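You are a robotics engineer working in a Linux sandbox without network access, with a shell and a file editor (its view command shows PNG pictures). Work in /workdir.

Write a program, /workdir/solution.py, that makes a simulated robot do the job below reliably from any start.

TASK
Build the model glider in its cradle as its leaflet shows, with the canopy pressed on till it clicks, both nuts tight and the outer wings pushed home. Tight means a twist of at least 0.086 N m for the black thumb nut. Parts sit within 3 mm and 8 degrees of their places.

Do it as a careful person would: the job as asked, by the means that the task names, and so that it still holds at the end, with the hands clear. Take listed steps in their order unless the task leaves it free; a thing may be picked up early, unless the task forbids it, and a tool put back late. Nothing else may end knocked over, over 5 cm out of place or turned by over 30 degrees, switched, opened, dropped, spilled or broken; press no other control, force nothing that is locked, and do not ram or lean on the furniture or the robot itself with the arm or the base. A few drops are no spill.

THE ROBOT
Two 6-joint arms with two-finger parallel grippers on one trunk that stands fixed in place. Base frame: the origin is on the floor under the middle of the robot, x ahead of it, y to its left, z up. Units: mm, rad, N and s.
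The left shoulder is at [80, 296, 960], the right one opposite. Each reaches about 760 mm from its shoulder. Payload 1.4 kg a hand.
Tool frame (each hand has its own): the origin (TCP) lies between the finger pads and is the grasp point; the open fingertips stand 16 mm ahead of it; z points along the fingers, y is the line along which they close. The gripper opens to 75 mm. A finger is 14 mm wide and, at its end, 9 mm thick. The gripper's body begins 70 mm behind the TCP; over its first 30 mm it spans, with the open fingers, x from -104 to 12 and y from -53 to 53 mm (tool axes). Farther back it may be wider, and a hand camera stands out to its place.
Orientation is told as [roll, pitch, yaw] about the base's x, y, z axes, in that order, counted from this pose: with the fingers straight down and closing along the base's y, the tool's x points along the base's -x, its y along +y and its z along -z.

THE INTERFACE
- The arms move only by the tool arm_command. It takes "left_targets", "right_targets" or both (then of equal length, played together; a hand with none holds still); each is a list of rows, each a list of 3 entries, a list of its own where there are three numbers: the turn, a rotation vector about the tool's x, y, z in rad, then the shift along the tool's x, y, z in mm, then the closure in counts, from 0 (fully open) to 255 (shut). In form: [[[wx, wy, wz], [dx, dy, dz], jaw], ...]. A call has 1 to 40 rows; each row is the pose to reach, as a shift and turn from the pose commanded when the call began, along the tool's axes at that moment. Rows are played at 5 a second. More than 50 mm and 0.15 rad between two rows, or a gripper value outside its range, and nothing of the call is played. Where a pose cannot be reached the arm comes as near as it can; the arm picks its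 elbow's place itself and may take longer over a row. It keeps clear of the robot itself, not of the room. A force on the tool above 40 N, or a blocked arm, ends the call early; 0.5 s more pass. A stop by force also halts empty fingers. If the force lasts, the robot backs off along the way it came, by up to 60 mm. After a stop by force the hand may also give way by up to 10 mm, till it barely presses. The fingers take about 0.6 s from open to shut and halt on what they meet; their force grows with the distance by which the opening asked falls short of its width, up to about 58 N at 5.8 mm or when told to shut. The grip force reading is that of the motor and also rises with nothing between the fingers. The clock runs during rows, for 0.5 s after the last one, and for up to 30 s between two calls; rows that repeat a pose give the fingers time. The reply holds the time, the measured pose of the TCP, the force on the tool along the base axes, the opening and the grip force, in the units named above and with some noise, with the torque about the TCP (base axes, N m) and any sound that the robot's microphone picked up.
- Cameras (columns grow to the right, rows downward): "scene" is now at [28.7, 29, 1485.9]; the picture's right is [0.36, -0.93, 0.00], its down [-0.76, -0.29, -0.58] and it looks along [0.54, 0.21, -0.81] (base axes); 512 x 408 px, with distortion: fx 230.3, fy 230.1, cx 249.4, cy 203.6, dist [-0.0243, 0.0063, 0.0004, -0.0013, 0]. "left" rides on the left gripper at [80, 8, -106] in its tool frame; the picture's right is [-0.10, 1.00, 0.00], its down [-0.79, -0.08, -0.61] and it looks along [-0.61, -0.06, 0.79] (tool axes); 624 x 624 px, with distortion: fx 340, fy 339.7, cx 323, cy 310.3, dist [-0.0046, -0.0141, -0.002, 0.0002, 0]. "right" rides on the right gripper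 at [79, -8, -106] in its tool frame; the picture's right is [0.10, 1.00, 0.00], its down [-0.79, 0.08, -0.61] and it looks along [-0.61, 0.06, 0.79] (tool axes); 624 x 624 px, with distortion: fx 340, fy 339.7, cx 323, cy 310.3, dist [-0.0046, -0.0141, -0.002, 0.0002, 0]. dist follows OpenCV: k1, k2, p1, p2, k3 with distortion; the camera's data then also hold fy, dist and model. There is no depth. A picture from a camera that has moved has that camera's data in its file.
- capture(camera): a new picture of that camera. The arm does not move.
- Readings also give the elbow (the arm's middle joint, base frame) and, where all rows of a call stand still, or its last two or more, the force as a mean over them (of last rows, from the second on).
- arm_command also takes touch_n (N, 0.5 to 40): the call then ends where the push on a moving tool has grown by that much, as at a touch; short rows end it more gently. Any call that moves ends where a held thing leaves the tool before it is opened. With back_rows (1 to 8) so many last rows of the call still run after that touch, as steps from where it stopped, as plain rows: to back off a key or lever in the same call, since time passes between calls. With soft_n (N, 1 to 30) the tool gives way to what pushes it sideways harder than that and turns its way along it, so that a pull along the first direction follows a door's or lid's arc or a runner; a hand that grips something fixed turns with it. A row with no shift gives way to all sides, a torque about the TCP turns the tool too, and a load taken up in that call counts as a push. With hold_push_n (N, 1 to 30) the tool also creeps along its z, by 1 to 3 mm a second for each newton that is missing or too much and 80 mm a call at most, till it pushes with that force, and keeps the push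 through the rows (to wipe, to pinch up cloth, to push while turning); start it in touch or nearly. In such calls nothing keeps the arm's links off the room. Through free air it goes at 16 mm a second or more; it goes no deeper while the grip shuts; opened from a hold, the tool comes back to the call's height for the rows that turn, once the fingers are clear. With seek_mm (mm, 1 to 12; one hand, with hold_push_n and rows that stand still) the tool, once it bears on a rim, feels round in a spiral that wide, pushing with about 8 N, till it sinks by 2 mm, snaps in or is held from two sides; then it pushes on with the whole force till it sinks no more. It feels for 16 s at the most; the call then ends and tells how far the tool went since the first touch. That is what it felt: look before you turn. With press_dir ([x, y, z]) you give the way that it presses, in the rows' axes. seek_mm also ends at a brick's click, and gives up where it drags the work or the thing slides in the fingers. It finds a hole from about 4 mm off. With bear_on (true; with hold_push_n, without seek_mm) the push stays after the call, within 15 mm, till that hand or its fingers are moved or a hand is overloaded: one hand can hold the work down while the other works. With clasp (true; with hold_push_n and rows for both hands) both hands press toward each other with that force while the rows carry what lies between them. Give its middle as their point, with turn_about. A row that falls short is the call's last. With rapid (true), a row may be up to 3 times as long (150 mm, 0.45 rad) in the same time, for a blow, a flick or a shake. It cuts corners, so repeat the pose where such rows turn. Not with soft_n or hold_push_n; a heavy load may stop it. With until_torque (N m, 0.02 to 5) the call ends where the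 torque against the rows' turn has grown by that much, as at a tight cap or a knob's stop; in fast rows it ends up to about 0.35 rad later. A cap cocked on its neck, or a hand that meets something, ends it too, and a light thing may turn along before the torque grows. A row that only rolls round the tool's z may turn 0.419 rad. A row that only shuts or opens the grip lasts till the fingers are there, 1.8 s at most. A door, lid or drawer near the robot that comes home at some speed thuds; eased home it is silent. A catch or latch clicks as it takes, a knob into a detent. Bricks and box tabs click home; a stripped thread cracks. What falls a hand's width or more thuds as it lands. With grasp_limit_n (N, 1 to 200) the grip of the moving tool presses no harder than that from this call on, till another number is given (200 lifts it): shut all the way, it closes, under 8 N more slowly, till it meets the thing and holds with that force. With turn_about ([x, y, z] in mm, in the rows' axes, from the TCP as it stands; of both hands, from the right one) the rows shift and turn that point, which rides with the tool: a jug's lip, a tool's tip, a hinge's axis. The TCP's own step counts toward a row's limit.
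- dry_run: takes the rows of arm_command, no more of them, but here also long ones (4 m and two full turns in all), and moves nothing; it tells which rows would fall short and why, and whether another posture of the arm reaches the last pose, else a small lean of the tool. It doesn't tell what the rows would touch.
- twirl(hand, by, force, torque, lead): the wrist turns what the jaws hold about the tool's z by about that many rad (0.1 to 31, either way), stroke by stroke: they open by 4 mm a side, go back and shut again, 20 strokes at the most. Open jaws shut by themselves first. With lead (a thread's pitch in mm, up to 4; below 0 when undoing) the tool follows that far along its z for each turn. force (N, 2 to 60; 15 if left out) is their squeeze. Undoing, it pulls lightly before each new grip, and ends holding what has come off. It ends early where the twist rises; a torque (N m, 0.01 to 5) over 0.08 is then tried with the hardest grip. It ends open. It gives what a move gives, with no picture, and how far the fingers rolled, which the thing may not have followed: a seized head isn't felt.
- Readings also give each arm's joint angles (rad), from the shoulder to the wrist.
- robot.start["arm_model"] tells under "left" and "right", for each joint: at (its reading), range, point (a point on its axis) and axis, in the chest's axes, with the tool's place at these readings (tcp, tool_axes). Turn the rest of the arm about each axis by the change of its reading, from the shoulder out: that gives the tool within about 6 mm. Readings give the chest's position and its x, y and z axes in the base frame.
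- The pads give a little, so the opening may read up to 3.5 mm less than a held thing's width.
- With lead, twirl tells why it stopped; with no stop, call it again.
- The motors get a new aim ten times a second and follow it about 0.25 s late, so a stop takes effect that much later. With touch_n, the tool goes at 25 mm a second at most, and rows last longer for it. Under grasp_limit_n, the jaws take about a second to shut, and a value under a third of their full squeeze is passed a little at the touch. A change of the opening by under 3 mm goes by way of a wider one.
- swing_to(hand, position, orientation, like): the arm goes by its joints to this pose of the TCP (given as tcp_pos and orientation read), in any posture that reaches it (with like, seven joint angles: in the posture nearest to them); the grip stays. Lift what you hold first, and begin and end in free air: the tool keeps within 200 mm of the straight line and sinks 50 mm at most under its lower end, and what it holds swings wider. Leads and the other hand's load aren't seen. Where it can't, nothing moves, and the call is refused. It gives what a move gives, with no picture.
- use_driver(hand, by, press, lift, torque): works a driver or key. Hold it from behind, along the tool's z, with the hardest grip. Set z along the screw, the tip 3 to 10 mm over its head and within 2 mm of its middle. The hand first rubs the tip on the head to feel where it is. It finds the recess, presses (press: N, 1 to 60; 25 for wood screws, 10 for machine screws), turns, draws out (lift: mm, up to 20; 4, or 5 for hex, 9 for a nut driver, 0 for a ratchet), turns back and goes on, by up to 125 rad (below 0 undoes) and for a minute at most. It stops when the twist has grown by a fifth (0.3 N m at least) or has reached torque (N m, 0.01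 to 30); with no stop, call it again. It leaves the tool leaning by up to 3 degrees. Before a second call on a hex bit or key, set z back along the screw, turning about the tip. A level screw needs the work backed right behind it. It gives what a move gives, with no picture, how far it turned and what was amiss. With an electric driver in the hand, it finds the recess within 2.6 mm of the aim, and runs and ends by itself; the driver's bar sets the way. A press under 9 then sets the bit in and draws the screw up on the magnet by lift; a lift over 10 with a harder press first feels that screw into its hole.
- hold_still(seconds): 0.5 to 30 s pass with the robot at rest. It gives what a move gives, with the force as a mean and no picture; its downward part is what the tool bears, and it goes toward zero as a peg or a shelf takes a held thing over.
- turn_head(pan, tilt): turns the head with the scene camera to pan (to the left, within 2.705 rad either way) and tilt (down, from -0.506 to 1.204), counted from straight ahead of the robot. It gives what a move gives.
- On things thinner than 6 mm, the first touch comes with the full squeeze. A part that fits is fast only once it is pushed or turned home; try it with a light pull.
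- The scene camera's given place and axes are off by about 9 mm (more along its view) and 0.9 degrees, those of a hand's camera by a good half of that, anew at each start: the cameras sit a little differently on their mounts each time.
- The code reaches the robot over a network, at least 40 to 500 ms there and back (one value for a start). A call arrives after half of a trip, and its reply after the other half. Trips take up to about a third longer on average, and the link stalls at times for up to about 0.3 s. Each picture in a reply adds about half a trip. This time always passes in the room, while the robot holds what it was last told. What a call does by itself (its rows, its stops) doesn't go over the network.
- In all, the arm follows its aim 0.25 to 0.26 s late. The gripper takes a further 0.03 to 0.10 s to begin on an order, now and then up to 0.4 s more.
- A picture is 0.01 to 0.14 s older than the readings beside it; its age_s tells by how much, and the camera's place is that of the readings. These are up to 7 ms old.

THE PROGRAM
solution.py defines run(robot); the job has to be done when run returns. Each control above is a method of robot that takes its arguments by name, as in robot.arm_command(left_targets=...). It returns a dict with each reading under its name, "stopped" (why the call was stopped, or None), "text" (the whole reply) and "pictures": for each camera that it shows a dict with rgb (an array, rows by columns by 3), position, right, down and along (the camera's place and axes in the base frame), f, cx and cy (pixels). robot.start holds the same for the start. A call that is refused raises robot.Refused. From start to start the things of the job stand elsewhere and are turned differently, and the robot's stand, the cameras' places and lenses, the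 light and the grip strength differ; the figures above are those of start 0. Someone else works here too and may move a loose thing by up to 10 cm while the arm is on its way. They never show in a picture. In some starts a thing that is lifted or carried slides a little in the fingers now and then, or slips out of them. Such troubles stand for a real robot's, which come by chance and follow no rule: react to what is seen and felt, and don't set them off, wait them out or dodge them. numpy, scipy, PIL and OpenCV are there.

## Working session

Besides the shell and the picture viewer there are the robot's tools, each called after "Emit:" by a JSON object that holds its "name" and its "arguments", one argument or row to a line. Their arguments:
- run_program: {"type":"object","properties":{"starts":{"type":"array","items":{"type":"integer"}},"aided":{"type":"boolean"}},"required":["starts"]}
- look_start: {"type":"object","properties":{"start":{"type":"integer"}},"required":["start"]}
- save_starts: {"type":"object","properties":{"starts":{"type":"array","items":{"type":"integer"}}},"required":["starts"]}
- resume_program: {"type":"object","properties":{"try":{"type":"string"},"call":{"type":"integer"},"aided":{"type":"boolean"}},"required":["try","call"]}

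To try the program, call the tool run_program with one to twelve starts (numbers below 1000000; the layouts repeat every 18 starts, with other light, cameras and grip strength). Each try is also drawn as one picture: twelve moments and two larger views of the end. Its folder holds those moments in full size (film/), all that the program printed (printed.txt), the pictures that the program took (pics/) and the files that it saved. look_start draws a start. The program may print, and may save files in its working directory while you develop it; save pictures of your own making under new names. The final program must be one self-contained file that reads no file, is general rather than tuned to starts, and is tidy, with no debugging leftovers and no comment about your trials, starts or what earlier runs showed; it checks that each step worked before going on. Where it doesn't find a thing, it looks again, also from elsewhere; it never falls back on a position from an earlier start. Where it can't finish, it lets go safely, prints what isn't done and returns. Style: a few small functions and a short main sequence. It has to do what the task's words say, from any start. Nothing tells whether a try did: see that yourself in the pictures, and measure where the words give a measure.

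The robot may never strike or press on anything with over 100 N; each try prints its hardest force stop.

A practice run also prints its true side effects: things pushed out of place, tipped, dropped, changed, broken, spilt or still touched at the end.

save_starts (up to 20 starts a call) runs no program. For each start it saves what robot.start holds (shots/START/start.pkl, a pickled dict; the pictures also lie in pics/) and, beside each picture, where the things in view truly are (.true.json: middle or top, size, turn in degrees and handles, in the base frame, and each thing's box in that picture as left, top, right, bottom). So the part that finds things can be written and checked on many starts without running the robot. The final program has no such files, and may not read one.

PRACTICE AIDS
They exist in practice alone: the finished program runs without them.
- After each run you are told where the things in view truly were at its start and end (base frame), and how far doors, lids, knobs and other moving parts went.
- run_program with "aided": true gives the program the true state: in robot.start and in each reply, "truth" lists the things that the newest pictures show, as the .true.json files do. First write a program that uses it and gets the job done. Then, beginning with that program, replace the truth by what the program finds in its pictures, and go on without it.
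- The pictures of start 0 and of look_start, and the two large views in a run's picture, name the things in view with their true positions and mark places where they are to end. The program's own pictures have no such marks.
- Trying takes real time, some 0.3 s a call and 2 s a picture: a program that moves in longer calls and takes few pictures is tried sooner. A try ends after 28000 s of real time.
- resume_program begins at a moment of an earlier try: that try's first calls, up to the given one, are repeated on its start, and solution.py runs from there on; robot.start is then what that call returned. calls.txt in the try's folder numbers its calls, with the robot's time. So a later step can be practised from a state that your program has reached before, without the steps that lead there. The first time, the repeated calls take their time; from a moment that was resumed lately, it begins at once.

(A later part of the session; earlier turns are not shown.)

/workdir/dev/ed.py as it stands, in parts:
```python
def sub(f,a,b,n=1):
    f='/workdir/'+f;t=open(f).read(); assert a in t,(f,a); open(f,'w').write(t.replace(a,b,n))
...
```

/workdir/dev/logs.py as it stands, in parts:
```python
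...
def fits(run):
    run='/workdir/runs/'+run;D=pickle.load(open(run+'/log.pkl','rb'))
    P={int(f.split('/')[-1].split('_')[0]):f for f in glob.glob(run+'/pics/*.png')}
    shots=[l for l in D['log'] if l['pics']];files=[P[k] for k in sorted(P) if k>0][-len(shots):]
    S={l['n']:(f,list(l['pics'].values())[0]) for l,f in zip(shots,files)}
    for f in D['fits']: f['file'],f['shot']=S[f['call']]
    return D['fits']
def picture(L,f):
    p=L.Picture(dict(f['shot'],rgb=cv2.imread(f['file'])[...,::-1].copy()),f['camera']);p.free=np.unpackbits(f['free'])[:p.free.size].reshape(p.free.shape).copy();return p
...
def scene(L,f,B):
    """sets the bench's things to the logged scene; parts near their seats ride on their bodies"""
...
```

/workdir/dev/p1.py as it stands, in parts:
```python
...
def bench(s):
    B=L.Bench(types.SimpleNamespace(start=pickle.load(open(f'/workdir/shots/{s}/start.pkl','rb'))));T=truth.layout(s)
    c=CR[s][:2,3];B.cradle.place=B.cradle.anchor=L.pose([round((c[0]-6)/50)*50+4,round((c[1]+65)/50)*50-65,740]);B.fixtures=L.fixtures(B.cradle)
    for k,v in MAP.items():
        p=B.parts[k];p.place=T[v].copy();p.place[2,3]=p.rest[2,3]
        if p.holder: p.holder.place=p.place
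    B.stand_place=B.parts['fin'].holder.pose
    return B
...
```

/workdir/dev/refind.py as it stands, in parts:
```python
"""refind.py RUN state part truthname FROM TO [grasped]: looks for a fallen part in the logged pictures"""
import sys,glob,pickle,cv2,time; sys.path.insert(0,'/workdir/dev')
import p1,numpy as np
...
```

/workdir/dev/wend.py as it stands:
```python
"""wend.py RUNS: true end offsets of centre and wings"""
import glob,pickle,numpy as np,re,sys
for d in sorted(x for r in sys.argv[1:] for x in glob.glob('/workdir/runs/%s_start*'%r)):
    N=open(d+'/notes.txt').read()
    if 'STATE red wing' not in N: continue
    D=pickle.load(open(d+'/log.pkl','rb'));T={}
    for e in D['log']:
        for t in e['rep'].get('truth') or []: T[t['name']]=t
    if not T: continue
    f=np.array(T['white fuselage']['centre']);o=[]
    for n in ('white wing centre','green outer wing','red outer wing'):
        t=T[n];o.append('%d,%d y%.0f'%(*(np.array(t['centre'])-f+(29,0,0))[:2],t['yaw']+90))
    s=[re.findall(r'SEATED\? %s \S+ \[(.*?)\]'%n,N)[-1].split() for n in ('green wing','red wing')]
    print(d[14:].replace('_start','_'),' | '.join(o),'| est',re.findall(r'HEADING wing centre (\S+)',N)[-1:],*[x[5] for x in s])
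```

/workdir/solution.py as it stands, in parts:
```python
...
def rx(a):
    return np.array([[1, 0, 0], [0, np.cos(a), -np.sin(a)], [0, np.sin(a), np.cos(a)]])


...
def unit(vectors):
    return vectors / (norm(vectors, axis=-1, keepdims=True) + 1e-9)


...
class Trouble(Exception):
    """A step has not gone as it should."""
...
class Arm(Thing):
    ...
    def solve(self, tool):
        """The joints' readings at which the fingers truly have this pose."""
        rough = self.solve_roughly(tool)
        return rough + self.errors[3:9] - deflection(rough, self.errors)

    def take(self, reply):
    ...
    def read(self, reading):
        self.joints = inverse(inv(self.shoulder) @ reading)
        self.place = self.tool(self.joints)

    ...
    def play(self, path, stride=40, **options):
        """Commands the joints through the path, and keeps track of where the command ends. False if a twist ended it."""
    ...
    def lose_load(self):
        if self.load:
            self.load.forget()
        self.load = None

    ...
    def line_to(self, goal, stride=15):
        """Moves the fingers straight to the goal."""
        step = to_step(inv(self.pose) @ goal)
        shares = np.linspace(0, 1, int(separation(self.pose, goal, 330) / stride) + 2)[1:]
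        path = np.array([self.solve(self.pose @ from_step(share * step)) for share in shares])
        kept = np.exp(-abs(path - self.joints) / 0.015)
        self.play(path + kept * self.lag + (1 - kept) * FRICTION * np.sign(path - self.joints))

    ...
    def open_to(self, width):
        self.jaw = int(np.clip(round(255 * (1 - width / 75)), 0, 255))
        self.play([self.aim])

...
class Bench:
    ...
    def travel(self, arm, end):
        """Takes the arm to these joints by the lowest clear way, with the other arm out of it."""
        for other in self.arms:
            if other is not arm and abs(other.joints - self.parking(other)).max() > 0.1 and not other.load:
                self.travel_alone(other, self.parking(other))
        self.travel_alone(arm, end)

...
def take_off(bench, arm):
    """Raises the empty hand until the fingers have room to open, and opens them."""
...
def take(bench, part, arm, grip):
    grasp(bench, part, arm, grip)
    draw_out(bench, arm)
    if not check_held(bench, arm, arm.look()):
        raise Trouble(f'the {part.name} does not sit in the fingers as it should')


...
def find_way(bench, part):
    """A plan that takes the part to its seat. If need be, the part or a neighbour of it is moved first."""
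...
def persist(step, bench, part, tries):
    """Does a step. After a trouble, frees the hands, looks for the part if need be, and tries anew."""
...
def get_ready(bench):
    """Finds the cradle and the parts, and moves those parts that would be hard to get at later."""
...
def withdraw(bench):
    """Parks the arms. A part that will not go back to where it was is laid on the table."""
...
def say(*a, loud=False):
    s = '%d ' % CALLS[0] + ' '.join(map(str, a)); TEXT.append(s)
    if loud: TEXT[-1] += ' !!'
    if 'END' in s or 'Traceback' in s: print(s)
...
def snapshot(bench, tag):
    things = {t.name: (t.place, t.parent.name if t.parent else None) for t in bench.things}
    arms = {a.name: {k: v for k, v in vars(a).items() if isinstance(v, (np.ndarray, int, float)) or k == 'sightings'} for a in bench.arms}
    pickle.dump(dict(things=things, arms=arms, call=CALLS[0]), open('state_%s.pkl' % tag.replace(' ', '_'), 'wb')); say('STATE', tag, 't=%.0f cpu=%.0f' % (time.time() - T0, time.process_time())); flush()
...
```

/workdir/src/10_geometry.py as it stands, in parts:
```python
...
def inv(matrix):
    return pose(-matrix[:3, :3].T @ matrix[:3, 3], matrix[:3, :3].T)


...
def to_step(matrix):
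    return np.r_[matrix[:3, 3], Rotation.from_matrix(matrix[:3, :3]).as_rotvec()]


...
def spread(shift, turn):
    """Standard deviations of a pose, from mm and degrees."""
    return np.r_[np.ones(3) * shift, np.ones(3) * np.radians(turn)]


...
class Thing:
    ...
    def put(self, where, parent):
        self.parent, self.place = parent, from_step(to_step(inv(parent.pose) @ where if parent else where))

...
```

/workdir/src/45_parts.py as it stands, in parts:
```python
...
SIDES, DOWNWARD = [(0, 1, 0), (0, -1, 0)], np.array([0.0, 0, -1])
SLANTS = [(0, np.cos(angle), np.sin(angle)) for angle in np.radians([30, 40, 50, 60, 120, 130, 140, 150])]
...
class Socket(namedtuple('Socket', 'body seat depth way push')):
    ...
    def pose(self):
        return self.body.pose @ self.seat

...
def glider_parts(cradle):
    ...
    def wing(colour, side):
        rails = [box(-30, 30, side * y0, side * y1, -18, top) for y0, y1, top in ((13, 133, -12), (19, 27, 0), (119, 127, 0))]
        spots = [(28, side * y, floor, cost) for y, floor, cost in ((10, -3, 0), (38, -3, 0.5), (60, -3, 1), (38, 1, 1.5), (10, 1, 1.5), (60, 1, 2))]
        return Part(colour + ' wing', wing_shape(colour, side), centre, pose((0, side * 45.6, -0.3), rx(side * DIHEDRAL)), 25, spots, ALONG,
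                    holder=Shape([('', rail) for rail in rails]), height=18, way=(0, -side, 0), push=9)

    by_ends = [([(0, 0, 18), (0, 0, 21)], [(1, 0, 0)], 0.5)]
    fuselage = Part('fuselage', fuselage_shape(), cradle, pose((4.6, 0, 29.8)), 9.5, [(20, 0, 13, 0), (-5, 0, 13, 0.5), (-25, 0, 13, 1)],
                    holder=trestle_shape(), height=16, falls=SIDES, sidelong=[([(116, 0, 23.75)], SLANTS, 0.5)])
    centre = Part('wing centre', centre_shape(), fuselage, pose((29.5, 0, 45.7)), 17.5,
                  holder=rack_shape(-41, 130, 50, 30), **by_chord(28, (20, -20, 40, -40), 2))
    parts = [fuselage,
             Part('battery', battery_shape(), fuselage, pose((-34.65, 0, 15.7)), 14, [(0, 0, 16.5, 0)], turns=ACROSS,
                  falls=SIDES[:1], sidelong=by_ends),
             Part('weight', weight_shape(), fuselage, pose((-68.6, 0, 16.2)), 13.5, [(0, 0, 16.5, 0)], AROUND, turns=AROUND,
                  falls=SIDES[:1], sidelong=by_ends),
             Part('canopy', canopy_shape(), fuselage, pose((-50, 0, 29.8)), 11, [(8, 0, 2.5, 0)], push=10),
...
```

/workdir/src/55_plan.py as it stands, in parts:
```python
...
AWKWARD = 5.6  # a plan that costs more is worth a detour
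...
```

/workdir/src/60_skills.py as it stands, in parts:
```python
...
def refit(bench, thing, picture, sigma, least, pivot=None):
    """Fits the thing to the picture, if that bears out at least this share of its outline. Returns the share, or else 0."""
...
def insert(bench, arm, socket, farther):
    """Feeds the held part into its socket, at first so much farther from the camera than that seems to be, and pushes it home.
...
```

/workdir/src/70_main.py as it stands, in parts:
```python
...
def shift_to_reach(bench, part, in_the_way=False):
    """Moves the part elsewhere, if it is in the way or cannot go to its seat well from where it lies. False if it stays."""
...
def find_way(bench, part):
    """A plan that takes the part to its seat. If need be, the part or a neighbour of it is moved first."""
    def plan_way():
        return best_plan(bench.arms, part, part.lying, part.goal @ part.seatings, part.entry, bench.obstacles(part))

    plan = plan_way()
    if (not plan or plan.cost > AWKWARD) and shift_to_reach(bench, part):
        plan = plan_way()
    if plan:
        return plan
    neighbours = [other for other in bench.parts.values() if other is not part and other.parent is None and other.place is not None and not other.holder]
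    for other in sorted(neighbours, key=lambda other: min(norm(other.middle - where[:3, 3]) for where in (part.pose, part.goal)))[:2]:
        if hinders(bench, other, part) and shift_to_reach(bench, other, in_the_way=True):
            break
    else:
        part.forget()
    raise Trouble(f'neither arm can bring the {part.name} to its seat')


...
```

```bash
cd /workdir && export OMP_NUM_THREADS=1; cat > /tmp/e4.py <<'EOF'
import sys; sys.path.insert(0,'/workdir/dev')
from ed import sub,fn
f='src/45_parts.py'
sub(f,", falls=SIDES, sidelong=[([(116, 0, 23.75)], SLANTS, 0.5)])",")")
sub('src/70_main.py',"""    if (not plan or plan.cost > AWKWARD) and shift_to_reach(bench, part):
        plan = plan_way()
""","""    if (not plan or plan.cost > AWKWARD) and shift_to_reach(bench, part):
        plan = plan_way()
""")
EOF
python3 /tmp/e4.py; python3 dev/wend.py 030 | cut -c1-200; grep -n 'red wing' runs/030_start145/notes.txt | tail -22 | cut -c1-170
```

```text
030_138 1,0 y1 | 0,129 y1 | 2,-130 y0 | est ['0.5'] 0.2 -0.2
030_140 1,1 y0 | 1,130 y0 | 0,-129 y0 | est ['-0.1'] -0.1 0.1
030_141 1,0 y0 | 0,129 y0 | 2,-129 y0 | est ['0.1'] 0.5 -0.3
030_145 1,0 y-1 | 2,129 y-1 | -5,-131 y-4 | est ['-0.4'] 0.0 -1.1
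030_146 1,0 y0 | 0,129 y0 | 2,-129 y0 | est ['0.4'] 0.4 -0.2
030_147 0,0 y-1 | 2,130 y-1 | -3,-129 y-1 | est ['-0.7'] 0.4 -0.1
991:898 PECK red wing [1.3 -0.1 -0.0] st 0 left 16.2  !!
993:900 FIT red wing q0.65 at [511.8 19.8 816.2] [-7.8 0.1 -1.9] moved [-0.1 -0.0 -2.7] [2.8 0.8 -0.7]
996:900 PECK red wing [1.2 -0.1 -0.5] st 0 left 13.5  !!
998:902 FIT red wing q0.67 at [511.6 23.7 817.0] [-7.9 0.1 -2.0] moved [-0.2 -0.0 -2.9] [3.0 0.6 -0.7]
1001:902 PECK red wing [0.8 0.1 0.8] st 0 left 9.8  !!
1003:904 FIT red wing q0.68 at [511.8 26.6 816.0] [-7.6 0.4 -1.9] moved [-0.1 -0.3 -3.2] [3.5 0.9 -0.7]
1006:904 PECK red wing [0.9 -0.0 0.2] st 0 left 6.8  !!
1008:906 FIT red wing q0.70 at [511.7 29.4 816.1] [-8.0 -0.0 -1.9] moved [-0.1 -0.3 -3.3] [3.5 1.0 -0.7]
1011:906 PECK red wing [0.7 0.1 0.7] st 0 left 4.0  !!
1013:908 FIT red wing q0.71 at [511.8 32.0 816.3] [-8.0 0.1 -2.0] moved [-0.1 -0.3 -3.3] [3.6 0.9 -0.7]
1016:908 PECK red wing [0.7 0.1 1.2] st 0 left 1.5  !!
1018:910 FIT red wing q0.83 at [511.5 34.9 816.2] [-7.7 0.3 -2.0] moved [-0.1 -0.8 -3.6] [3.9 1.1 -0.7]
1020:910 PECK red wing [0.4 0.2 1.5] st 0 left -1.4  !!
1022:912 FIT red wing q0.82 at [512.2 36.7 816.5] [-7.4 0.2 -2.1] moved [0.0 -1.0 -4.3] [4.8 1.3 -0.7]
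1024:912 PECK red wing [0.9 0.2 2.0] st 0 left -3.2  !!
1026:914 FIT red wing q0.50 at [511.2 36.1 813.6] [-11.7 -0.6 0.1] moved [1.9 -0.2 -1.6] [1.7 0.9 1.7]
1028:914 PECK red wing [-0.0 -0.1 -0.9] st 1 left -3.0  !!
1030:916 FIT red wing q0.74 at [513.4 36.3 816.0] [-6.5 0.2 -4.5] moved [-0.0 -0.6 -4.2] [4.8 0.8 -0.6]
1032:916 PECK red wing [2.2 0.1 1.5] st 2 left -2.8  !!
1040:922 FIT red wing q0.55 at [513.1 36.0 816.2] [-7.7 0.2 -3.7] moved [-1.0 0.7 0.1] [0.3 -0.2 -1.1]
1041:922 SEATED? red wing 0.55 [0.6 0.6 0.7 0.3 -0.0 -1.1] !!
1042:922 STATE red wing t=3657 cpu=177
```

```bash
cd /workdir && export OMP_NUM_THREADS=1; cat > /tmp/w1.py <<'EOF'
import sys; sys.path.insert(0,'/workdir/dev')
import p1,logs,numpy as np
L=p1.L
for s in (138,140,141,145,146,147):
    F=logs.fits('030_start%d'%s);o=[]
    for name in ('green wing','red wing'):
        f=[f for f in F if f['name']==name][-1];B=logs.scene(L,f,p1.bench(0));p=B.parts[name];pic=logs.picture(L,f)
        p.put(p.body.pose@p.seat,p.body)
        seen=L.refit(B,p,pic,L.spread(0.6+2.5*abs(p.way),1.5),0.45,p.pose);off=L.to_step(L.inv(p.seat)@p.place)
        o.append('%s q%.2f %s'%(name[:3],seen,(off*(1,1,1,57,57,57)).round(1)))
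    print(s,' | '.join(o))
EOF
python3 /tmp/w1.py; (python3 dev/mock.py "range(0,18,2)" > /tmp/a.txt 2>&1 & python3 dev/mock.py "range(1,18,2)" > /tmp/b.txt 2>&1; wait); cat /tmp/a.txt /tmp/b.txt | grep -E 'Trace|Error|TROUBLE|Stopped|LIMIT' | cut -c1-400; cat /tmp/a.txt /tmp/b.txt | cut -c1-20 | tr '\n' ';'
```

```text
138 gre q0.88 [ 0.2 -0.2  0.7 -1.   0.2  0.2] | red q0.93 [ 0.2  0.2  0.2  0.6  0.3 -0.2]
140 gre q0.93 [-0.1 -0.1  0.5 -0.6  0.3 -0.1] | red q0.96 [-0.1  0.2  0.6  1.   0.4  0. ]
141 gre q0.89 [ 0.4 -0.1  0.8 -1.2  0.7  0.5] | red q0.95 [ 0.2  0.6  0.3  1.2  0.  -0.4]
145 gre q0.97 [-0.1 -0.3  0.5 -1.1  0.2 -0. ] | red q0.86 [ 0.7 -0.5  0.9  2.4  0.2 -1.9]
146 gre q0.83 [ 0.2 -0.   0.2 -1.3 -0.6 -0.3] | red q0.96 [ 0.1  0.6  0.6  1.6  0.1 -0.2]
147 gre q0.98 [ 0.3 -0.9  0.1 -1.6  0.4  0.4] | red q0.89 [ 0.   0.5  0.4  1.1  0.4 -0.1]
0 35s 355 calls STOP;2 20s 333 calls STOP;4 32s 356 calls STOP;6 39s 343 calls STOP;8 21s 342 calls STOP;10 21s 329 calls STO;12 20s 364 calls STO;14 22s 294 calls STO;16 21s 299 calls STO;1 31s 371 calls STOP;3 20s 335 calls STOP;5 26s 334 calls STOP;7 23s 353 calls STOP;9 25s 324 calls STOP;11 24s 342 calls STO;13 21s 352 calls STO;15 32s 312 calls STO;17 18s 320 calls STO;
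```

```bash
cd /workdir && cat dev/x1.py dev/build.py dev/tro.sh; cat > dev/x7.py <<'EOF'
import os
def claim():
    for k in range(12):
        try: os.close(os.open('/workdir/dev/slots/%d' % k, os.O_CREAT | os.O_EXCL)); return k
        except FileExistsError: pass
        except OSError: break
    return int(time.time() * 1000) % 12
DROPS = [('pod*', 'battery'), ('pod*', 'weight'), ('pod*', 'canopy'), ('pod*', 'wing nut'), ('pod*', 'tail nut'), ('pod*', 'green wing'), ('pod', 'red wing'),
         ('tailplane',), ('wing centre',), ('weight', 'red wing'), ('canopy', 'green wing'), ('pod*', 'tailplane')]
def experiment(bench):
    global put_in, put_on
    todo = list(DROPS[claim()]); say('SKIP forced', todo, loud=True)
    real_in, real_on = put_in, put_on
    def put_in(bench, arm, socket):
        part = arm.load
        if part.name in todo and socket.body is part.body:
            todo.remove(part.name); say('SKIP DROPPING', part.name, loud=True)
            with suppress(OutOfReach):
                bench.travel(arm, arm.solve(pose(25 * unit((part.goal - part.pose)[:3, 3] * (1, 1, 0)) + (0, 0, 45)) @ arm.pose @ pose(turn=rx(0.15))))
            arm.jaw = 0; arm.play([arm.aim + (0.03, -0.01, 0, 0, 0, 0)]); arm.lose_load()
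            raise Trouble('forced drop')
        real_in(bench, arm, socket)
    def put_on(bench, part):
        if part.name + '*' in todo:
            todo.remove('pod*'); say('SKIP TIPPING', loud=True)
            plan, where, seen = find_way(bench, part), part.pose, part.last_seen
            take(bench, part, plan.arm, plan.grip); arm = plan.arm
            with suppress(OutOfReach):
                arm.line_to(pose((0, 0, -20)) @ arm.pose @ pose(turn=rx(0.4 * arm.side)))
            arm.open_to(60); arm.load = None; part.put(where, None); part.grasped = None; take_off(bench, arm)
        real_on(bench, part)
    get_ready(bench); failed = []
    for part in bench.parts.values():
        if part.body.name in failed or part.clamps in failed: continue
        try:
            persist(assemble, bench, part, 7); snapshot(bench, part.name)
        except Trouble as trouble:
            say('STOPPED', part.name, trouble, loud=True); failed.append(part.name); withdraw(bench)
    withdraw(bench)
EOF
rm -rf dev/slots; mkdir dev/slots; cp -r src old/src_031; python3 dev/build.py dev/x7.py && python3 -c "import ast;ast.parse(open('solution.py').read())"
```

```text
experiment = None
_heading, SEEN = check_heading, []
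def check_heading(bench, plate, picture):
    _heading(bench, plate, picture)
    if plate.name == 'wing centre' and not SEEN and int(bench.robot.start['pictures']['scene']['rgb'].sum()) % 3 == 0:
        say('FORCED', loud=True); plate.place = plate.seat @ pose(turn=rz(0.02))
    SEEN.append(1)
"""build.py final | build.py EXPERIMENT.py [state.pkl]"""
import sys,re,base64,pickle; sys.path.insert(0,'/workdir/dev')
import lib
t=lib.clean(lib.text())
if sys.argv[1]=='final':
    t=''.join(l for l in t.splitlines(True) if not l.rstrip().endswith('#dev'))
else:
    st=open(sys.argv[2],'rb').read() if len(sys.argv)>2 else None
    if len(sys.argv)>3: d=pickle.loads(st);d['call']=int(sys.argv[3]);st=pickle.dumps(d)
    t+='\n\n'+open('/workdir/dev/harness.py').read()+'\nSTATE=%r\n'%(st and base64.b64encode(st))+open(sys.argv[1]).read()
    if st: print('resume at call',pickle.loads(st)['call'])
compile(t,'s','exec');open('/workdir/solution.py','w').write(t)
#!/bin/bash
# troubles and stopovers, runs of equal lines folded
for r in "$@"; do echo "=== $r"; grep -h "TROUBLE\|STOPOVER\|STOPPED\|FORCED\|HEADING w\|SURVEY\|WRENCHED\|DIVERGED\|  >>" /workdir/runs/${r/_/_start}/notes.txt | grep -v "torque grew\|heard: snap\|heard: click" | sed 's/ !!//; s/TROUBLE/T/; s/STOPOVER/SO/; s/wing centre/centre/g; s/neither arm can bring the .* to its seat/NOPLAN/; s/something is in the way of the/BLOCKED/' | awk '{k=$0; sub(/^[0-9]+ /,"",k); if(k!=p) printf "%s | ", substr($0,1,90); p=k} END{print ""}'; done
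```

Emit:
{"name": "run_program", "arguments": {
  "starts": [150,151,152,153,154,155,156,157,158,159,160,161],
  "aided": true
}}

```text
start 150: the program ran to its end; ended at 633 s after 282 calls; force stops 0; side effects: none; picture: runs/031_start150/film.png
truly, at the start (base frame, mm): white fuselage middle [582.0, -177.0, 783.0], turned -91.0 degrees; brass nose weight middle [281.0, 402.0, 752.0], turned -111.0 degrees; yellow flight battery middle [413.0, 336.0, 752.0], turned 61.0 degrees; white wing centre middle [472.0, -1.0, 763.0], turned -111.0 degrees; orange tailplane middle [553.0, -33.0, 761.0], turned -111.0 degrees; grey motor pod middle [397.0, 186.0, 769.0], turned 86.0 degrees; blue fin middle [502.0, 211.0, 782.0], turned -102.0 degrees; red outer wing middle [314.0, -14.0, 763.0], turned -90.0 degrees; green outer wing middle [306.0, 240.0, 763.0], turned -84.0 degrees; blue canopy middle [600.0, 487.0, 751.0], turned 67.0 degrees; black thumb nut middle [359.0, 454.0, 745.0], turned 9.0 degrees; black thumb nut middle [473.0, 400.0, 745.0], turned -61.0 degrees; red wing's holder middle [314.0, -2.0, 749.0], turned -90.0 degrees; green wing's holder middle [307.0, 228.0, 749.0], turned -84.0 degrees; tailplane holder middle [514.0, -17.0, 749.0], turned -111.0 degrees; fin holder middle [501.0, 252.0, 750.0], turned -102.0 degrees
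truly, at the end (base frame, mm): white fuselage middle [469.0, 130.0, 798.0], turned -90.0 degrees; yellow flight battery middle [377.0, 130.0, 798.0], turned 90.0 degrees; white wing centre middle [472.0, -1.0, 763.0], turned -111.0 degrees; orange tailplane middle [552.0, -30.0, 761.0], turned -145.0 degrees; grey motor pod middle [403.0, 248.0, 769.0], turned -44.0 degrees; blue fin middle [502.0, 211.0, 782.0], turned -102.0 degrees; red outer wing middle [314.0, -14.0, 763.0], turned -90.0 degrees; green outer wing middle [306.0, 240.0, 763.0], turned -84.0 degrees; blue canopy middle [406.0, 349.0, 751.0], turned 155.0 degrees; black thumb nut middle [359.0, 454.0, 745.0], turned 9.0 degrees; black thumb nut middle [473.0, 400.0, 745.0], turned -61.0 degrees; fin holder middle [501.0, 252.0, 750.0], turned -102.0 degrees; green wing's holder middle [307.0, 228.0, 749.0], turned -84.0 degrees; glider leaflet middle [731.0, 179.0, 873.0], turned -91.0 degrees; tailplane holder middle [514.0, -17.0, 749.0], turned -111.0 degrees; red wing's holder middle [314.0, -2.0, 749.0], turned -90.0 degrees
282 END t=906 cpu=97

start 151: the program ran to its end; ended at 1118 s after 508 calls; force stops 0; side effects: none; picture: runs/031_start151/film.png
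truly, at the start (base frame, mm): white fuselage middle [530.0, -273.0, 783.0], turned -88.0 degrees; yellow flight battery middle [565.0, 269.0, 752.0], turned -83.0 degrees; white wing centre middle [488.0, -71.0, 763.0], turned -86.0 degrees; orange tailplane middle [575.0, -65.0, 761.0], turned -86.0 degrees; grey motor pod middle [363.0, 54.0, 769.0], turned 100.0 degrees; blue fin middle [569.0, 123.0, 782.0], turned -64.0 degrees; red outer wing middle [383.0, -107.0, 763.0], turned -101.0 degrees; green outer wing middle [397.0, 214.0, 763.0], turned -97.0 degrees; blue canopy middle [492.0, 361.0, 751.0], turned -93.0 degrees; black thumb nut middle [654.0, 266.0, 745.0], turned -106.0 degrees; wing jig middle [439.0, 630.0, 763.0], turned -90.0 degrees; green wing's holder middle [396.0, 202.0, 749.0], turned -97.0 degrees; fuselage holder middle [537.0, -273.0, 756.0], turned -88.0 degrees; brass joiner tube middle [577.0, 630.0, 762.0], turned -90.0 degrees; spruce spar middle [600.0, 630.0, 761.0], turned -90.0 degrees; red wing's holder middle [386.0, -95.0, 749.0], turned -101.0 degrees
truly, at the end (base frame, mm): white fuselage middle [519.0, 30.0, 797.0], turned -90.0 degrees; white wing centre middle [491.0, 29.0, 821.0], turned -90.0 degrees; orange tailplane middle [644.0, 29.0, 805.0], turned -87.0 degrees; grey motor pod middle [537.0, -188.0, 769.0], turned 0.0 degrees; blue fin middle [530.0, 199.0, 782.0], turned -64.0 degrees; red outer wing middle [383.0, -107.0, 763.0], turned -101.0 degrees; green outer wing middle [397.0, 214.0, 763.0], turned -97.0 degrees; blue canopy middle [410.0, 30.0, 811.0], turned -89.0 degrees; black thumb nut middle [644.0, 223.0, 745.0], turned -58.0 degrees; black thumb nut middle [631.0, 241.0, 749.0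], turned -40.0 degrees; fin holder middle [539.0, 159.0, 750.0], turned -64.0 degrees; glider leaflet middle [784.0, 90.0, 873.0], turned -90.0 degrees; green wing's holder middle [396.0, 202.0, 749.0], turned -97.0 degrees; tailplane holder middle [533.0, -68.0, 749.0], turned -86.0 degrees; red wing's holder middle [386.0, -95.0, 749.0], turned -101.0 degrees; spruce spar middle [600.0, 630.0, 761.0], turned -90.0 degrees
508 END t=1586 cpu=160

start 152: the program ran to its end; ended at 540 s after 254 calls; force stops 0; side effects: none; picture: runs/031_start152/film.png
truly, at the start (base frame, mm): white fuselage middle [602.0, -283.0, 783.0], turned -88.0 degrees; brass nose weight middle [516.0, 85.0, 752.0], turned -114.0 degrees; yellow flight battery middle [338.0, 64.0, 752.0], turned 100.0 degrees; white wing centre middle [480.0, -95.0, 763.0], turned -76.0 degrees; orange tailplane middle [564.0, -74.0, 761.0], turned -76.0 degrees; grey motor pod middle [639.0, 360.0, 769.0], turned -106.0 degrees; blue fin middle [495.0, 177.0, 782.0], turned -86.0 degrees; red outer wing middle [377.0, -146.0, 763.0], turned -92.0 degrees; green outer wing middle [367.0, 182.0, 763.0], turned -79.0 degrees; blue canopy middle [421.0, 355.0, 751.0], turned -53.0 degrees; black thumb nut middle [566.0, 371.0, 745.0], turned -112.0 degrees; black thumb nut middle [563.0, 138.0, 745.0], turned -69.0 degrees; red wing's holder middle [377.0, -134.0, 749.0], turned -92.0 degrees; green wing's holder middle [370.0, 170.0, 749.0], turned -79.0 degrees; fin holder middle [484.0, 216.0, 750.0], turned -86.0 degrees; tailplane holder middle [524.0, -84.0, 749.0], turned -76.0 degrees
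truly, at the end (base frame, mm): white fuselage middle [519.0, 30.0, 798.0], turned -90.0 degrees; white wing centre middle [480.0, -95.0, 763.0], turned -76.0 degrees; orange tailplane middle [569.0, -57.0, 761.0], turned -98.0 degrees; grey motor pod middle [639.0, 360.0, 769.0], turned -106.0 degrees; blue fin middle [495.0, 177.0, 782.0], turned -86.0 degrees; red outer wing middle [377.0, -146.0, 763.0], turned -92.0 degrees; green outer wing middle [367.0, 182.0, 763.0], turned -79.0 degrees; blue canopy middle [410.0, 30.0, 811.0], turned -90.0 degrees; black thumb nut middle [563.0, 138.0, 745.0], turned -69.0 degrees; tailplane holder middle [524.0, -84.0, 749.0], turned -76.0 degrees; red wing's holder middle [377.0, -134.0, 749.0], turned -92.0 degrees; fin holder middle [484.0, 216.0, 750.0], turned -86.0 degrees; glider leaflet middle [784.0, 90.0, 873.0], turned -90.0 degrees; green wing's holder middle [370.0, 170.0, 749.0], turned -79.0 degrees; fuselage holder middle [608.0, -283.0, 756.0], turned -88.0 degrees; wing jig middle [439.0, 630.0, 763.0], turned -90.0 degrees
254 END t=803 cpu=75

start 153: the program ran to its end; ended at 309 s after 147 calls; force stops 0; side effects: none; picture: runs/031_start153/film.png
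truly, at the start (base frame, mm): white fuselage middle [433.0, -316.0, 783.0], turned -90.0 degrees; brass nose weight middle [403.0, 164.0, 752.0], turned 33.0 degrees; yellow flight battery middle [501.0, 342.0, 752.0], turned 93.0 degrees; white wing centre middle [468.0, -125.0, 763.0], turned -123.0 degrees; orange tailplane middle [541.0, -173.0, 761.0], turned -123.0 degrees; grey motor pod middle [471.0, 113.0, 769.0], turned -136.0 degrees; blue fin middle [571.0, 53.0, 782.0], turned -96.0 degrees; red outer wing middle [329.0, -185.0, 763.0], turned -104.0 degrees; green outer wing middle [330.0, 137.0, 763.0], turned -90.0 degrees; blue canopy middle [381.0, 315.0, 751.0], turned 13.0 degrees; black thumb nut middle [399.0, 224.0, 745.0], turned 129.0 degrees; black thumb nut middle [439.0, 210.0, 745.0], turned -55.0 degrees; green wing's holder middle [330.0, 125.0, 749.0], turned -90.0 degrees; red wing's holder middle [332.0, -173.0, 749.0], turned -104.0 degrees; fin holder middle [567.0, 94.0, 750.0], turned -96.0 degrees; tailplane holder middle [506.0, -150.0, 749.0], turned -123.0 degrees
truly, at the end (base frame, mm): white fuselage middle [469.0, -20.0, 798.0], turned -90.0 degrees; brass nose weight middle [403.0, 164.0, 752.0], turned 33.0 degrees; yellow flight battery middle [477.0, 180.0, 749.0], turned -108.0 degrees; white wing centre middle [468.0, -125.0, 763.0], turned -123.0 degrees; orange tailplane middle [541.0, -173.0, 761.0], turned -123.0 degrees; grey motor pod middle [471.0, 113.0, 769.0], turned -136.0 degrees; blue fin middle [579.0, 133.0, 782.0], turned -96.0 degrees; red outer wing middle [329.0, -185.0, 763.0], turned -104.0 degrees; green outer wing middle [330.0, 137.0, 763.0], turned -90.0 degrees; blue canopy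 middle [381.0, 315.0, 751.0], turned 13.0 degrees; black thumb nut middle [399.0, 224.0, 745.0], turned 129.0 degrees; black thumb nut middle [439.0, 210.0, 745.0], turned -55.0 degrees; fin holder middle [566.0, 94.0, 750.0], turned -96.0 degrees; green wing's holder middle [330.0, 125.0, 749.0], turned -90.0 degrees; glider leaflet middle [728.0, 64.0, 873.0], turned -88.0 degrees; tailplane holder middle [506.0, -150.0, 749.0], turned -123.0 degrees
147 END t=529 cpu=68

start 154: the program ran to its end; ended at 1507 s after 776 calls; force stops 0; side effects: none; picture: runs/031_start154/film.png
truly, at the start (base frame, mm): white fuselage middle [563.0, -136.0, 783.0], turned -90.0 degrees; brass nose weight middle [350.0, 182.0, 752.0], turned -104.0 degrees; yellow flight battery middle [490.0, 267.0, 752.0], turned 39.0 degrees; white wing centre middle [433.0, 0.0, 763.0], turned -73.0 degrees; orange tailplane middle [516.0, 25.0, 761.0], turned -73.0 degrees; grey motor pod middle [434.0, 190.0, 769.0], turned 109.0 degrees; blue fin middle [559.0, 215.0, 782.0], turned -90.0 degrees; red outer wing middle [318.0, 13.0, 763.0], turned -82.0 degrees; green outer wing middle [358.0, 332.0, 763.0], turned -123.0 degrees; blue canopy middle [597.0, 490.0, 751.0], turned 101.0 degrees; black thumb nut middle [515.0, 428.0, 745.0], turned 10.0 degrees; black thumb nut middle [544.0, 364.0, 745.0], turned 65.0 degrees; green wing's holder middle [351.0, 322.0, 749.0], turned -123.0 degrees; red wing's holder middle [317.0, 25.0, 749.0], turned -82.0 degrees; fin holder middle [550.0, 255.0, 750.0], turned -90.0 degrees; tailplane holder middle [476.0, 13.0, 749.0], turned -73.0 degrees
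truly, at the end (base frame, mm): white fuselage middle [468.0, 131.0, 798.0], turned -90.0 degrees; brass nose weight middle [315.0, 246.0, 747.0], turned -132.0 degrees; white wing centre middle [439.0, 132.0, 821.0], turned -91.0 degrees; grey motor pod middle [488.0, 133.0, 831.0], turned -90.0 degrees; red outer wing middle [364.0, 18.0, 760.0], turned -86.0 degrees; green outer wing middle [440.0, 262.0, 823.0], turned -91.0 degrees; blue canopy middle [359.0, 132.0, 811.0], turned -90.0 degrees; black thumb nut middle [429.0, 133.0, 832.0], turned -117.0 degrees; red wing's holder middle [317.0, 25.0, 749.0], turned -82.0 degrees; tailplane holder middle [476.0, 13.0, 749.0], turned -73.0 degrees; fuselage holder middle [569.0, -136.0, 756.0], turned -90.0 degrees; green wing's holder middle [351.0, 322.0, 749.0], turned -123.0 degrees; fin holder middle [549.0, 257.0, 750.0], turned -91.0 degrees; glider leaflet middle [734.0, 207.0, 873.0], turned -90.0 degrees
776 END t=2224 cpu=126

start 155: the program ran to its end; ended at 974 s after 480 calls; force stops 0; side effects: none; picture: runs/031_start155/film.png
truly, at the start (base frame, mm): white fuselage middle [454.0, -323.0, 783.0], turned -88.0 degrees; brass nose weight middle [265.0, 282.0, 752.0], turned 110.0 degrees; yellow flight battery middle [394.0, 262.0, 752.0], turned -137.0 degrees; white wing centre middle [453.0, -125.0, 763.0], turned -115.0 degrees; orange tailplane middle [532.0, -162.0, 761.0], turned -115.0 degrees; grey motor pod middle [426.0, 87.0, 769.0], turned -52.0 degrees; blue fin middle [584.0, 59.0, 782.0], turned -80.0 degrees; red outer wing middle [309.0, -164.0, 763.0], turned -91.0 degrees; green outer wing middle [332.0, 130.0, 763.0], turned -88.0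 degrees; blue canopy middle [465.0, 193.0, 751.0], turned -107.0 degrees; black thumb nut middle [449.0, 276.0, 745.0], turned -68.0 degrees; black thumb nut middle [499.0, 256.0, 745.0], turned -125.0 degrees; red wing's holder middle [309.0, -152.0, 749.0], turned -91.0 degrees; green wing's holder middle [332.0, 118.0, 749.0], turned -88.0 degrees; tailplane holder middle [494.0, -144.0, 749.0], turned -115.0 degrees; fuselage holder middle [461.0, -322.0, 756.0], turned -88.0 degrees
truly, at the end (base frame, mm): white fuselage middle [469.0, -20.0, 797.0], turned -90.0 degrees; white wing centre middle [441.0, -20.0, 821.0], turned -90.0 degrees; orange tailplane middle [593.0, -19.0, 805.0], turned -90.0 degrees; grey motor pod middle [426.0, 87.0, 769.0], turned -52.0 degrees; blue fin middle [568.0, 138.0, 782.0], turned -80.0 degrees; red outer wing middle [309.0, -164.0, 763.0], turned -91.0 degrees; green outer wing middle [332.0, 130.0, 763.0], turned -88.0 degrees; blue canopy middle [360.0, -20.0, 811.0], turned -89.0 degrees; black thumb nut middle [503.0, 194.0, 745.0], turned -73.0 degrees; black thumb nut middle [431.0, -20.0, 831.0], turned 140.0 degrees; fin holder middle [566.0, 97.0, 750.0], turned -80.0 degrees; green wing's holder middle [332.0, 118.0, 749.0], turned -88.0 degrees; glider leaflet middle [734.0, 40.0, 873.0], turned -90.0 degrees; tailplane holder middle [494.0, -144.0, 749.0], turned -115.0 degrees; red wing's holder middle [309.0, -152.0, 749.0], turned -91.0 degrees; brass joiner tube middle [527.0, 580.0, 762.0], turned -90.0 degrees
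480 END t=1445 cpu=115

start 156: the program ran to its end; ended at 3212 s after 1121 calls; force stops 0; side effects: none; picture: runs/031_start156/film.png
truly, at the start (base frame, mm): white fuselage middle [622.0, -354.0, 783.0], turned -88.0 degrees; brass nose weight middle [522.0, 228.0, 752.0], turned 11.0 degrees; yellow flight battery middle [358.0, 183.0, 752.0], turned -174.0 degrees; white wing centre middle [492.0, -166.0, 763.0], turned -102.0 degrees; orange tailplane middle [577.0, -184.0, 761.0], turned -102.0 degrees; grey motor pod middle [523.0, 96.0, 769.0], turned 123.0 degrees; blue fin middle [632.0, 28.0, 782.0], turned -88.0 degrees; red outer wing middle [385.0, -252.0, 763.0], turned -94.0 degrees; green outer wing middle [404.0, 50.0, 763.0], turned -93.0 degrees; blue canopy middle [440.0, 225.0, 751.0], turned 16.0 degrees; black thumb nut middle [531.0, 170.0, 745.0], turned 13.0 degrees; black thumb nut middle [587.0, 223.0, 745.0], turned -62.0 degrees; red wing's holder middle [385.0, -240.0, 749.0], turned -94.0 degrees; wing jig middle [439.0, 530.0, 763.0], turned -90.0 degrees; tailplane holder middle [536.0, -176.0, 749.0], turned -102.0 degrees; green wing's holder middle [403.0, 38.0, 749.0], turned -93.0 degrees
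truly, at the end (base frame, mm): white fuselage middle [519.0, -70.0, 798.0], turned -90.0 degrees; white wing centre middle [491.0, -70.0, 821.0], turned -90.0 degrees; orange tailplane middle [643.0, -70.0, 805.0], turned -91.0 degrees; grey motor pod middle [556.0, 116.0, 759.0], turned 168.0 degrees; blue fin middle [687.0, -70.0, 825.0], turned -90.0 degrees; red outer wing middle [429.0, -238.0, 757.0], turned -84.0 degrees; green outer wing middle [490.0, 59.0, 829.0], turned -90.0 degrees; blue canopy middle [410.0, -70.0, 811.0], turned -89.0 degrees; black thumb nut middle [636.0, -70.0, 813.0], turned -51.0 degrees; black thumb nut middle [480.0, -70.0, 831.0], turned -148.0 degrees; red wing's holder middle [385.0, -240.0, 749.0], turned -94.0 degrees; tailplane holder middle [536.0, -176.0, 749.0], turned -102.0 degrees; fuselage holder middle [628.0, -354.0, 756.0], turned -88.0 degrees; wing jig middle [439.0, 530.0, 763.0], turned -90.0 degrees; green wing's holder middle [403.0, 38.0, 749.0], turned -93.0 degrees; fin holder middle [623.0, 86.0, 750.0], turned -88.0 degrees
1121 END t=4015 cpu=689

start 157: the program ran to its end; ended at 450 s after 235 calls; force stops 0; side effects: none; picture: runs/031_start157/film.png
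truly, at the start (base frame, mm): white fuselage middle [421.0, -330.0, 783.0], turned -91.0 degrees; brass nose weight middle [527.0, 124.0, 752.0], turned -156.0 degrees; yellow flight battery middle [395.0, 190.0, 752.0], turned 180.0 degrees; white wing centre middle [481.0, -204.0, 763.0], turned -59.0 degrees; orange tailplane middle [556.0, -159.0, 761.0], turned -59.0 degrees; grey motor pod middle [442.0, 31.0, 769.0], turned -84.0 degrees; blue fin middle [601.0, 52.0, 782.0], turned -86.0 degrees; red outer wing middle [326.0, -142.0, 763.0], turned -119.0 degrees; green outer wing middle [320.0, 160.0, 763.0], turned -94.0 degrees; blue canopy middle [302.0, 311.0, 751.0], turned -171.0 degrees; black thumb nut middle [522.0, 286.0, 745.0], turned -92.0 degrees; black thumb nut middle [606.0, 216.0, 745.0], turned -121.0 degrees; red wing's holder middle [332.0, -132.0, 749.0], turned -119.0 degrees; wing jig middle [389.0, 580.0, 763.0], turned -90.0 degrees; fuselage holder middle [427.0, -330.0, 756.0], turned -91.0 degrees; brass joiner tube middle [527.0, 580.0, 762.0], turned -90.0 degrees
truly, at the end (base frame, mm): white fuselage middle [468.0, -20.0, 798.0], turned -90.0 degrees; brass nose weight middle [480.0, 43.0, 747.0], turned 160.0 degrees; yellow flight battery middle [376.0, -20.0, 798.0], turned -90.0 degrees; white wing centre middle [481.0, -204.0, 763.0], turned -59.0 degrees; orange tailplane middle [552.0, -160.0, 761.0], turned -81.0 degrees; grey motor pod middle [404.0, 297.0, 769.0], turned -90.0 degrees; blue fin middle [597.0, 134.0, 782.0], turned -86.0 degrees; red outer wing middle [326.0, -142.0, 763.0], turned -119.0 degrees; green outer wing middle [320.0, 160.0, 763.0], turned -94.0 degrees; blue canopy middle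 [302.0, 311.0, 751.0], turned -171.0 degrees; black thumb nut middle [522.0, 286.0, 745.0], turned -92.0 degrees; black thumb nut middle [606.0, 216.0, 745.0], turned -121.0 degrees; fin holder middle [590.0, 94.0, 750.0], turned -88.0 degrees; green wing's holder middle [319.0, 148.0, 749.0], turned -94.0 degrees; glider leaflet middle [734.0, 40.0, 873.0], turned -90.0 degrees; red wing's holder middle [332.0, -132.0, 749.0], turned -119.0 degrees
235 END t=696 cpu=76

start 158: the program ran to its end; ended at 1604 s after 720 calls; force stops 0; side effects: none; picture: runs/031_start158/film.png
truly, at the start (base frame, mm): white fuselage middle [434.0, -367.0, 783.0], turned -85.0 degrees; brass nose weight middle [412.0, -18.0, 752.0], turned 35.0 degrees; yellow flight battery middle [278.0, 230.0, 752.0], turned 5.0 degrees; white wing centre middle [380.0, -193.0, 763.0], turned -105.0 degrees; orange tailplane middle [464.0, -216.0, 761.0], turned -105.0 degrees; grey motor pod middle [410.0, 271.0, 769.0], turned 176.0 degrees; blue fin middle [496.0, 38.0, 782.0], turned -84.0 degrees; red outer wing middle [257.0, -231.0, 763.0], turned -86.0 degrees; green outer wing middle [263.0, 89.0, 763.0], turned -81.0 degrees; blue canopy middle [359.0, 57.0, 751.0], turned -16.0 degrees; black thumb nut middle [357.0, 161.0, 745.0], turned -165.0 degrees; black thumb nut middle [546.0, 84.0, 745.0], turned 158.0 degrees; red wing's holder middle [257.0, -219.0, 749.0], turned -86.0 degrees; green wing's holder middle [264.0, 77.0, 749.0], turned -81.0 degrees; tailplane holder middle [423.0, -205.0, 749.0], turned -105.0 degrees; fuselage holder middle [440.0, -367.0, 756.0], turned -85.0 degrees
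truly, at the end (base frame, mm): white fuselage middle [419.0, -70.0, 797.0], turned -90.0 degrees; white wing centre middle [390.0, -71.0, 821.0], turned -90.0 degrees; orange tailplane middle [543.0, -70.0, 805.0], turned -90.0 degrees; grey motor pod middle [392.0, 198.0, 754.0], turned -114.0 degrees; blue fin middle [588.0, -71.0, 824.0], turned -90.0 degrees; red outer wing middle [257.0, -231.0, 763.0], turned -86.0 degrees; green outer wing middle [263.0, 89.0, 763.0], turned -81.0 degrees; blue canopy middle [310.0, -70.0, 811.0], turned -90.0 degrees; black thumb nut middle [537.0, -70.0, 813.0], turned 161.0 degrees; black thumb nut middle [381.0, -70.0, 831.0], turned 104.0 degrees; fin holder middle [483.0, 79.0, 750.0], turned -84.0 degrees; green wing's holder middle [264.0, 77.0, 749.0], turned -81.0 degrees; glider leaflet middle [684.0, -10.0, 873.0], turned -90.0 degrees; tailplane holder middle [423.0, -205.0, 749.0], turned -105.0 degrees; fuselage holder middle [440.0, -367.0, 756.0], turned -85.0 degrees; red wing's holder middle [257.0, -219.0, 749.0], turned -86.0 degrees
720 END t=2287 cpu=177

start 159: the program ran to its end; ended at 641 s after 312 calls; force stops 0; side effects: none; picture: runs/031_start159/film.png
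truly, at the start (base frame, mm): white fuselage middle [488.0, -317.0, 783.0], turned -96.0 degrees; brass nose weight middle [357.0, 287.0, 752.0], turned 175.0 degrees; yellow flight battery middle [229.0, 343.0, 752.0], turned 153.0 degrees; white wing centre middle [424.0, -180.0, 763.0], turned -87.0 degrees; orange tailplane middle [511.0, -175.0, 761.0], turned -87.0 degrees; grey motor pod middle [389.0, 119.0, 769.0], turned 17.0 degrees; blue fin middle [499.0, 78.0, 782.0], turned -90.0 degrees; red outer wing middle [301.0, -167.0, 763.0], turned -76.0 degrees; green outer wing middle [287.0, 113.0, 763.0], turned -101.0 degrees; blue canopy middle [465.0, 264.0, 751.0], turned 118.0 degrees; black thumb nut middle [381.0, 235.0, 745.0], turned 129.0 degrees; black thumb nut middle [558.0, 64.0, 745.0], turned 149.0 degrees; red wing's holder middle [298.0, -155.0, 749.0], turned -76.0 degrees; green wing's holder middle [285.0, 101.0, 749.0], turned -101.0 degrees; tailplane holder middle [469.0, -178.0, 749.0], turned -87.0 degrees; fuselage holder middle [494.0, -318.0, 756.0], turned -96.0 degrees
truly, at the end (base frame, mm): white fuselage middle [419.0, -20.0, 798.0], turned -90.0 degrees; white wing centre middle [424.0, -180.0, 763.0], turned -87.0 degrees; orange tailplane middle [502.0, -148.0, 761.0], turned -81.0 degrees; grey motor pod middle [389.0, 119.0, 769.0], turned 17.0 degrees; blue fin middle [497.0, 67.0, 782.0], turned -95.0 degrees; red outer wing middle [301.0, -167.0, 763.0], turned -76.0 degrees; green outer wing middle [287.0, 113.0, 763.0], turned -101.0 degrees; blue canopy middle [310.0, -20.0, 811.0], turned -90.0 degrees; black thumb nut middle [381.0, 235.0, 745.0], turned 129.0 degrees; black thumb nut middle [418.0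, 199.0, 745.0], turned 150.0 degrees; tailplane holder middle [469.0, -178.0, 749.0], turned -87.0 degrees; red wing's holder middle [298.0, -155.0, 749.0], turned -76.0 degrees; fin holder middle [493.0, 108.0, 750.0], turned -95.0 degrees; glider leaflet middle [684.0, 40.0, 873.0], turned -90.0 degrees; fuselage holder middle [494.0, -318.0, 756.0], turned -96.0 degrees; green wing's holder middle [285.0, 101.0, 749.0], turned -101.0 degrees
312 END t=996 cpu=116

start 160: the program ran to its end; ended at 617 s after 308 calls; force stops 0; side effects: none; picture: runs/031_start160/film.png
truly, at the start (base frame, mm): white fuselage middle [513.0, -334.0, 783.0], turned -84.0 degrees; brass nose weight middle [377.0, 37.0, 752.0], turned 100.0 degrees; yellow flight battery middle [427.0, 348.0, 752.0], turned 86.0 degrees; white wing centre middle [403.0, -159.0, 763.0], turned -125.0 degrees; orange tailplane middle [475.0, -209.0, 761.0], turned -125.0 degrees; grey motor pod middle [470.0, 102.0, 769.0], turned -38.0 degrees; blue fin middle [516.0, 39.0, 782.0], turned -88.0 degrees; red outer wing middle [257.0, -145.0, 763.0], turned -90.0 degrees; green outer wing middle [283.0, 198.0, 763.0], turned -91.0 degrees; blue canopy middle [388.0, 134.0, 751.0], turned -2.0 degrees; black thumb nut middle [451.0, 170.0, 745.0], turned -115.0 degrees; black thumb nut middle [558.0, 113.0, 745.0], turned 89.0 degrees; red wing's holder middle [257.0, -133.0, 749.0], turned -90.0 degrees; tailplane holder middle [440.0, -185.0, 749.0], turned -125.0 degrees; wing jig middle [339.0, 580.0, 763.0], turned -90.0 degrees; brass joiner tube middle [477.0, 580.0, 762.0], turned -90.0 degrees
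truly, at the end (base frame, mm): white fuselage middle [418.0, -20.0, 798.0], turned -90.0 degrees; brass nose weight middle [292.0, -21.0, 798.0], turned 100.0 degrees; yellow flight battery middle [325.0, -20.0, 798.0], turned 90.0 degrees; white wing centre middle [404.0, -136.0, 763.0], turned -130.0 degrees; orange tailplane middle [543.0, -19.0, 805.0], turned -90.0 degrees; grey motor pod middle [470.0, 102.0, 769.0], turned -38.0 degrees; blue fin middle [513.0, 41.0, 783.0], turned -89.0 degrees; red outer wing middle [257.0, -145.0, 763.0], turned -90.0 degrees; green outer wing middle [283.0, 198.0, 763.0], turned -91.0 degrees; blue canopy middle [309.0, -20.0, 811.0], turned -90.0 degrees; black thumb nut middle [451.0, 170.0, 745.0], turned -115.0 degrees; black thumb nut middle [419.0, 261.0, 745.0], turned 141.0 degrees; tailplane holder middle [440.0, -185.0, 749.0], turned -125.0 degrees; fuselage holder middle [519.0, -333.0, 756.0], turned -84.0 degrees; red wing's holder middle [257.0, -133.0, 749.0], turned -90.0 degrees; fin holder middle [505.0, 79.0, 750.0], turned -90.0 degrees
308 END t=972 cpu=87

start 161: the program ran to its end; ended at 297 s after 108 calls; force stops 0; side effects: none; picture: runs/031_start161/film.png
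truly, at the start (base frame, mm): white fuselage middle [499.0, -374.0, 783.0], turned -91.0 degrees; brass nose weight middle [359.0, 180.0, 752.0], turned 57.0 degrees; yellow flight battery middle [565.0, 170.0, 752.0], turned 151.0 degrees; white wing centre middle [481.0, -203.0, 763.0], turned -79.0 degrees; orange tailplane middle [566.0, -187.0, 761.0], turned -79.0 degrees; grey motor pod middle [581.0, 255.0, 769.0], turned -165.0 degrees; blue fin middle [574.0, 31.0, 782.0], turned -87.0 degrees; red outer wing middle [381.0, -239.0, 763.0], turned -91.0 degrees; green outer wing middle [370.0, 69.0, 763.0], turned -90.0 degrees; blue canopy middle [459.0, 164.0, 751.0], turned -28.0 degrees; black thumb nut middle [491.0, 65.0, 745.0], turned -117.0 degrees; red wing's holder middle [382.0, -227.0, 749.0], turned -91.0 degrees; wing jig middle [439.0, 530.0, 763.0], turned -90.0 degrees; tailplane holder middle [525.0, -195.0, 749.0], turned -79.0 degrees; fuselage holder middle [505.0, -374.0, 756.0], turned -91.0 degrees; brass joiner tube middle [577.0, 530.0, 762.0], turned -90.0 degrees
truly, at the end (base frame, mm): white fuselage middle [501.0, -386.0, 783.0], turned -89.0 degrees; brass nose weight middle [359.0, 180.0, 752.0], turned 57.0 degrees; yellow flight battery middle [565.0, 170.0, 752.0], turned 151.0 degrees; white wing centre middle [481.0, -203.0, 763.0], turned -79.0 degrees; orange tailplane middle [566.0, -187.0, 761.0], turned -79.0 degrees; grey motor pod middle [581.0, 255.0, 769.0], turned -165.0 degrees; blue fin middle [574.0, 31.0, 782.0], turned -87.0 degrees; red outer wing middle [381.0, -239.0, 763.0], turned -91.0 degrees; green outer wing middle [370.0, 69.0, 763.0], turned -90.0 degrees; blue canopy middle [459.0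, 164.0, 751.0], turned -28.0 degrees; black thumb nut middle [496.0, 259.0, 745.0], turned 156.0 degrees; black thumb nut middle [491.0, 65.0, 745.0], turned -117.0 degrees; fuselage holder middle [506.0, -383.0, 756.0], turned -89.0 degrees; tailplane holder middle [525.0, -195.0, 749.0], turned -79.0 degrees; red wing's holder middle [382.0, -227.0, 749.0], turned -91.0 degrees; wing jig middle [439.0, 530.0, 763.0], turned -90.0 degrees
108 END t=486 cpu=89
```

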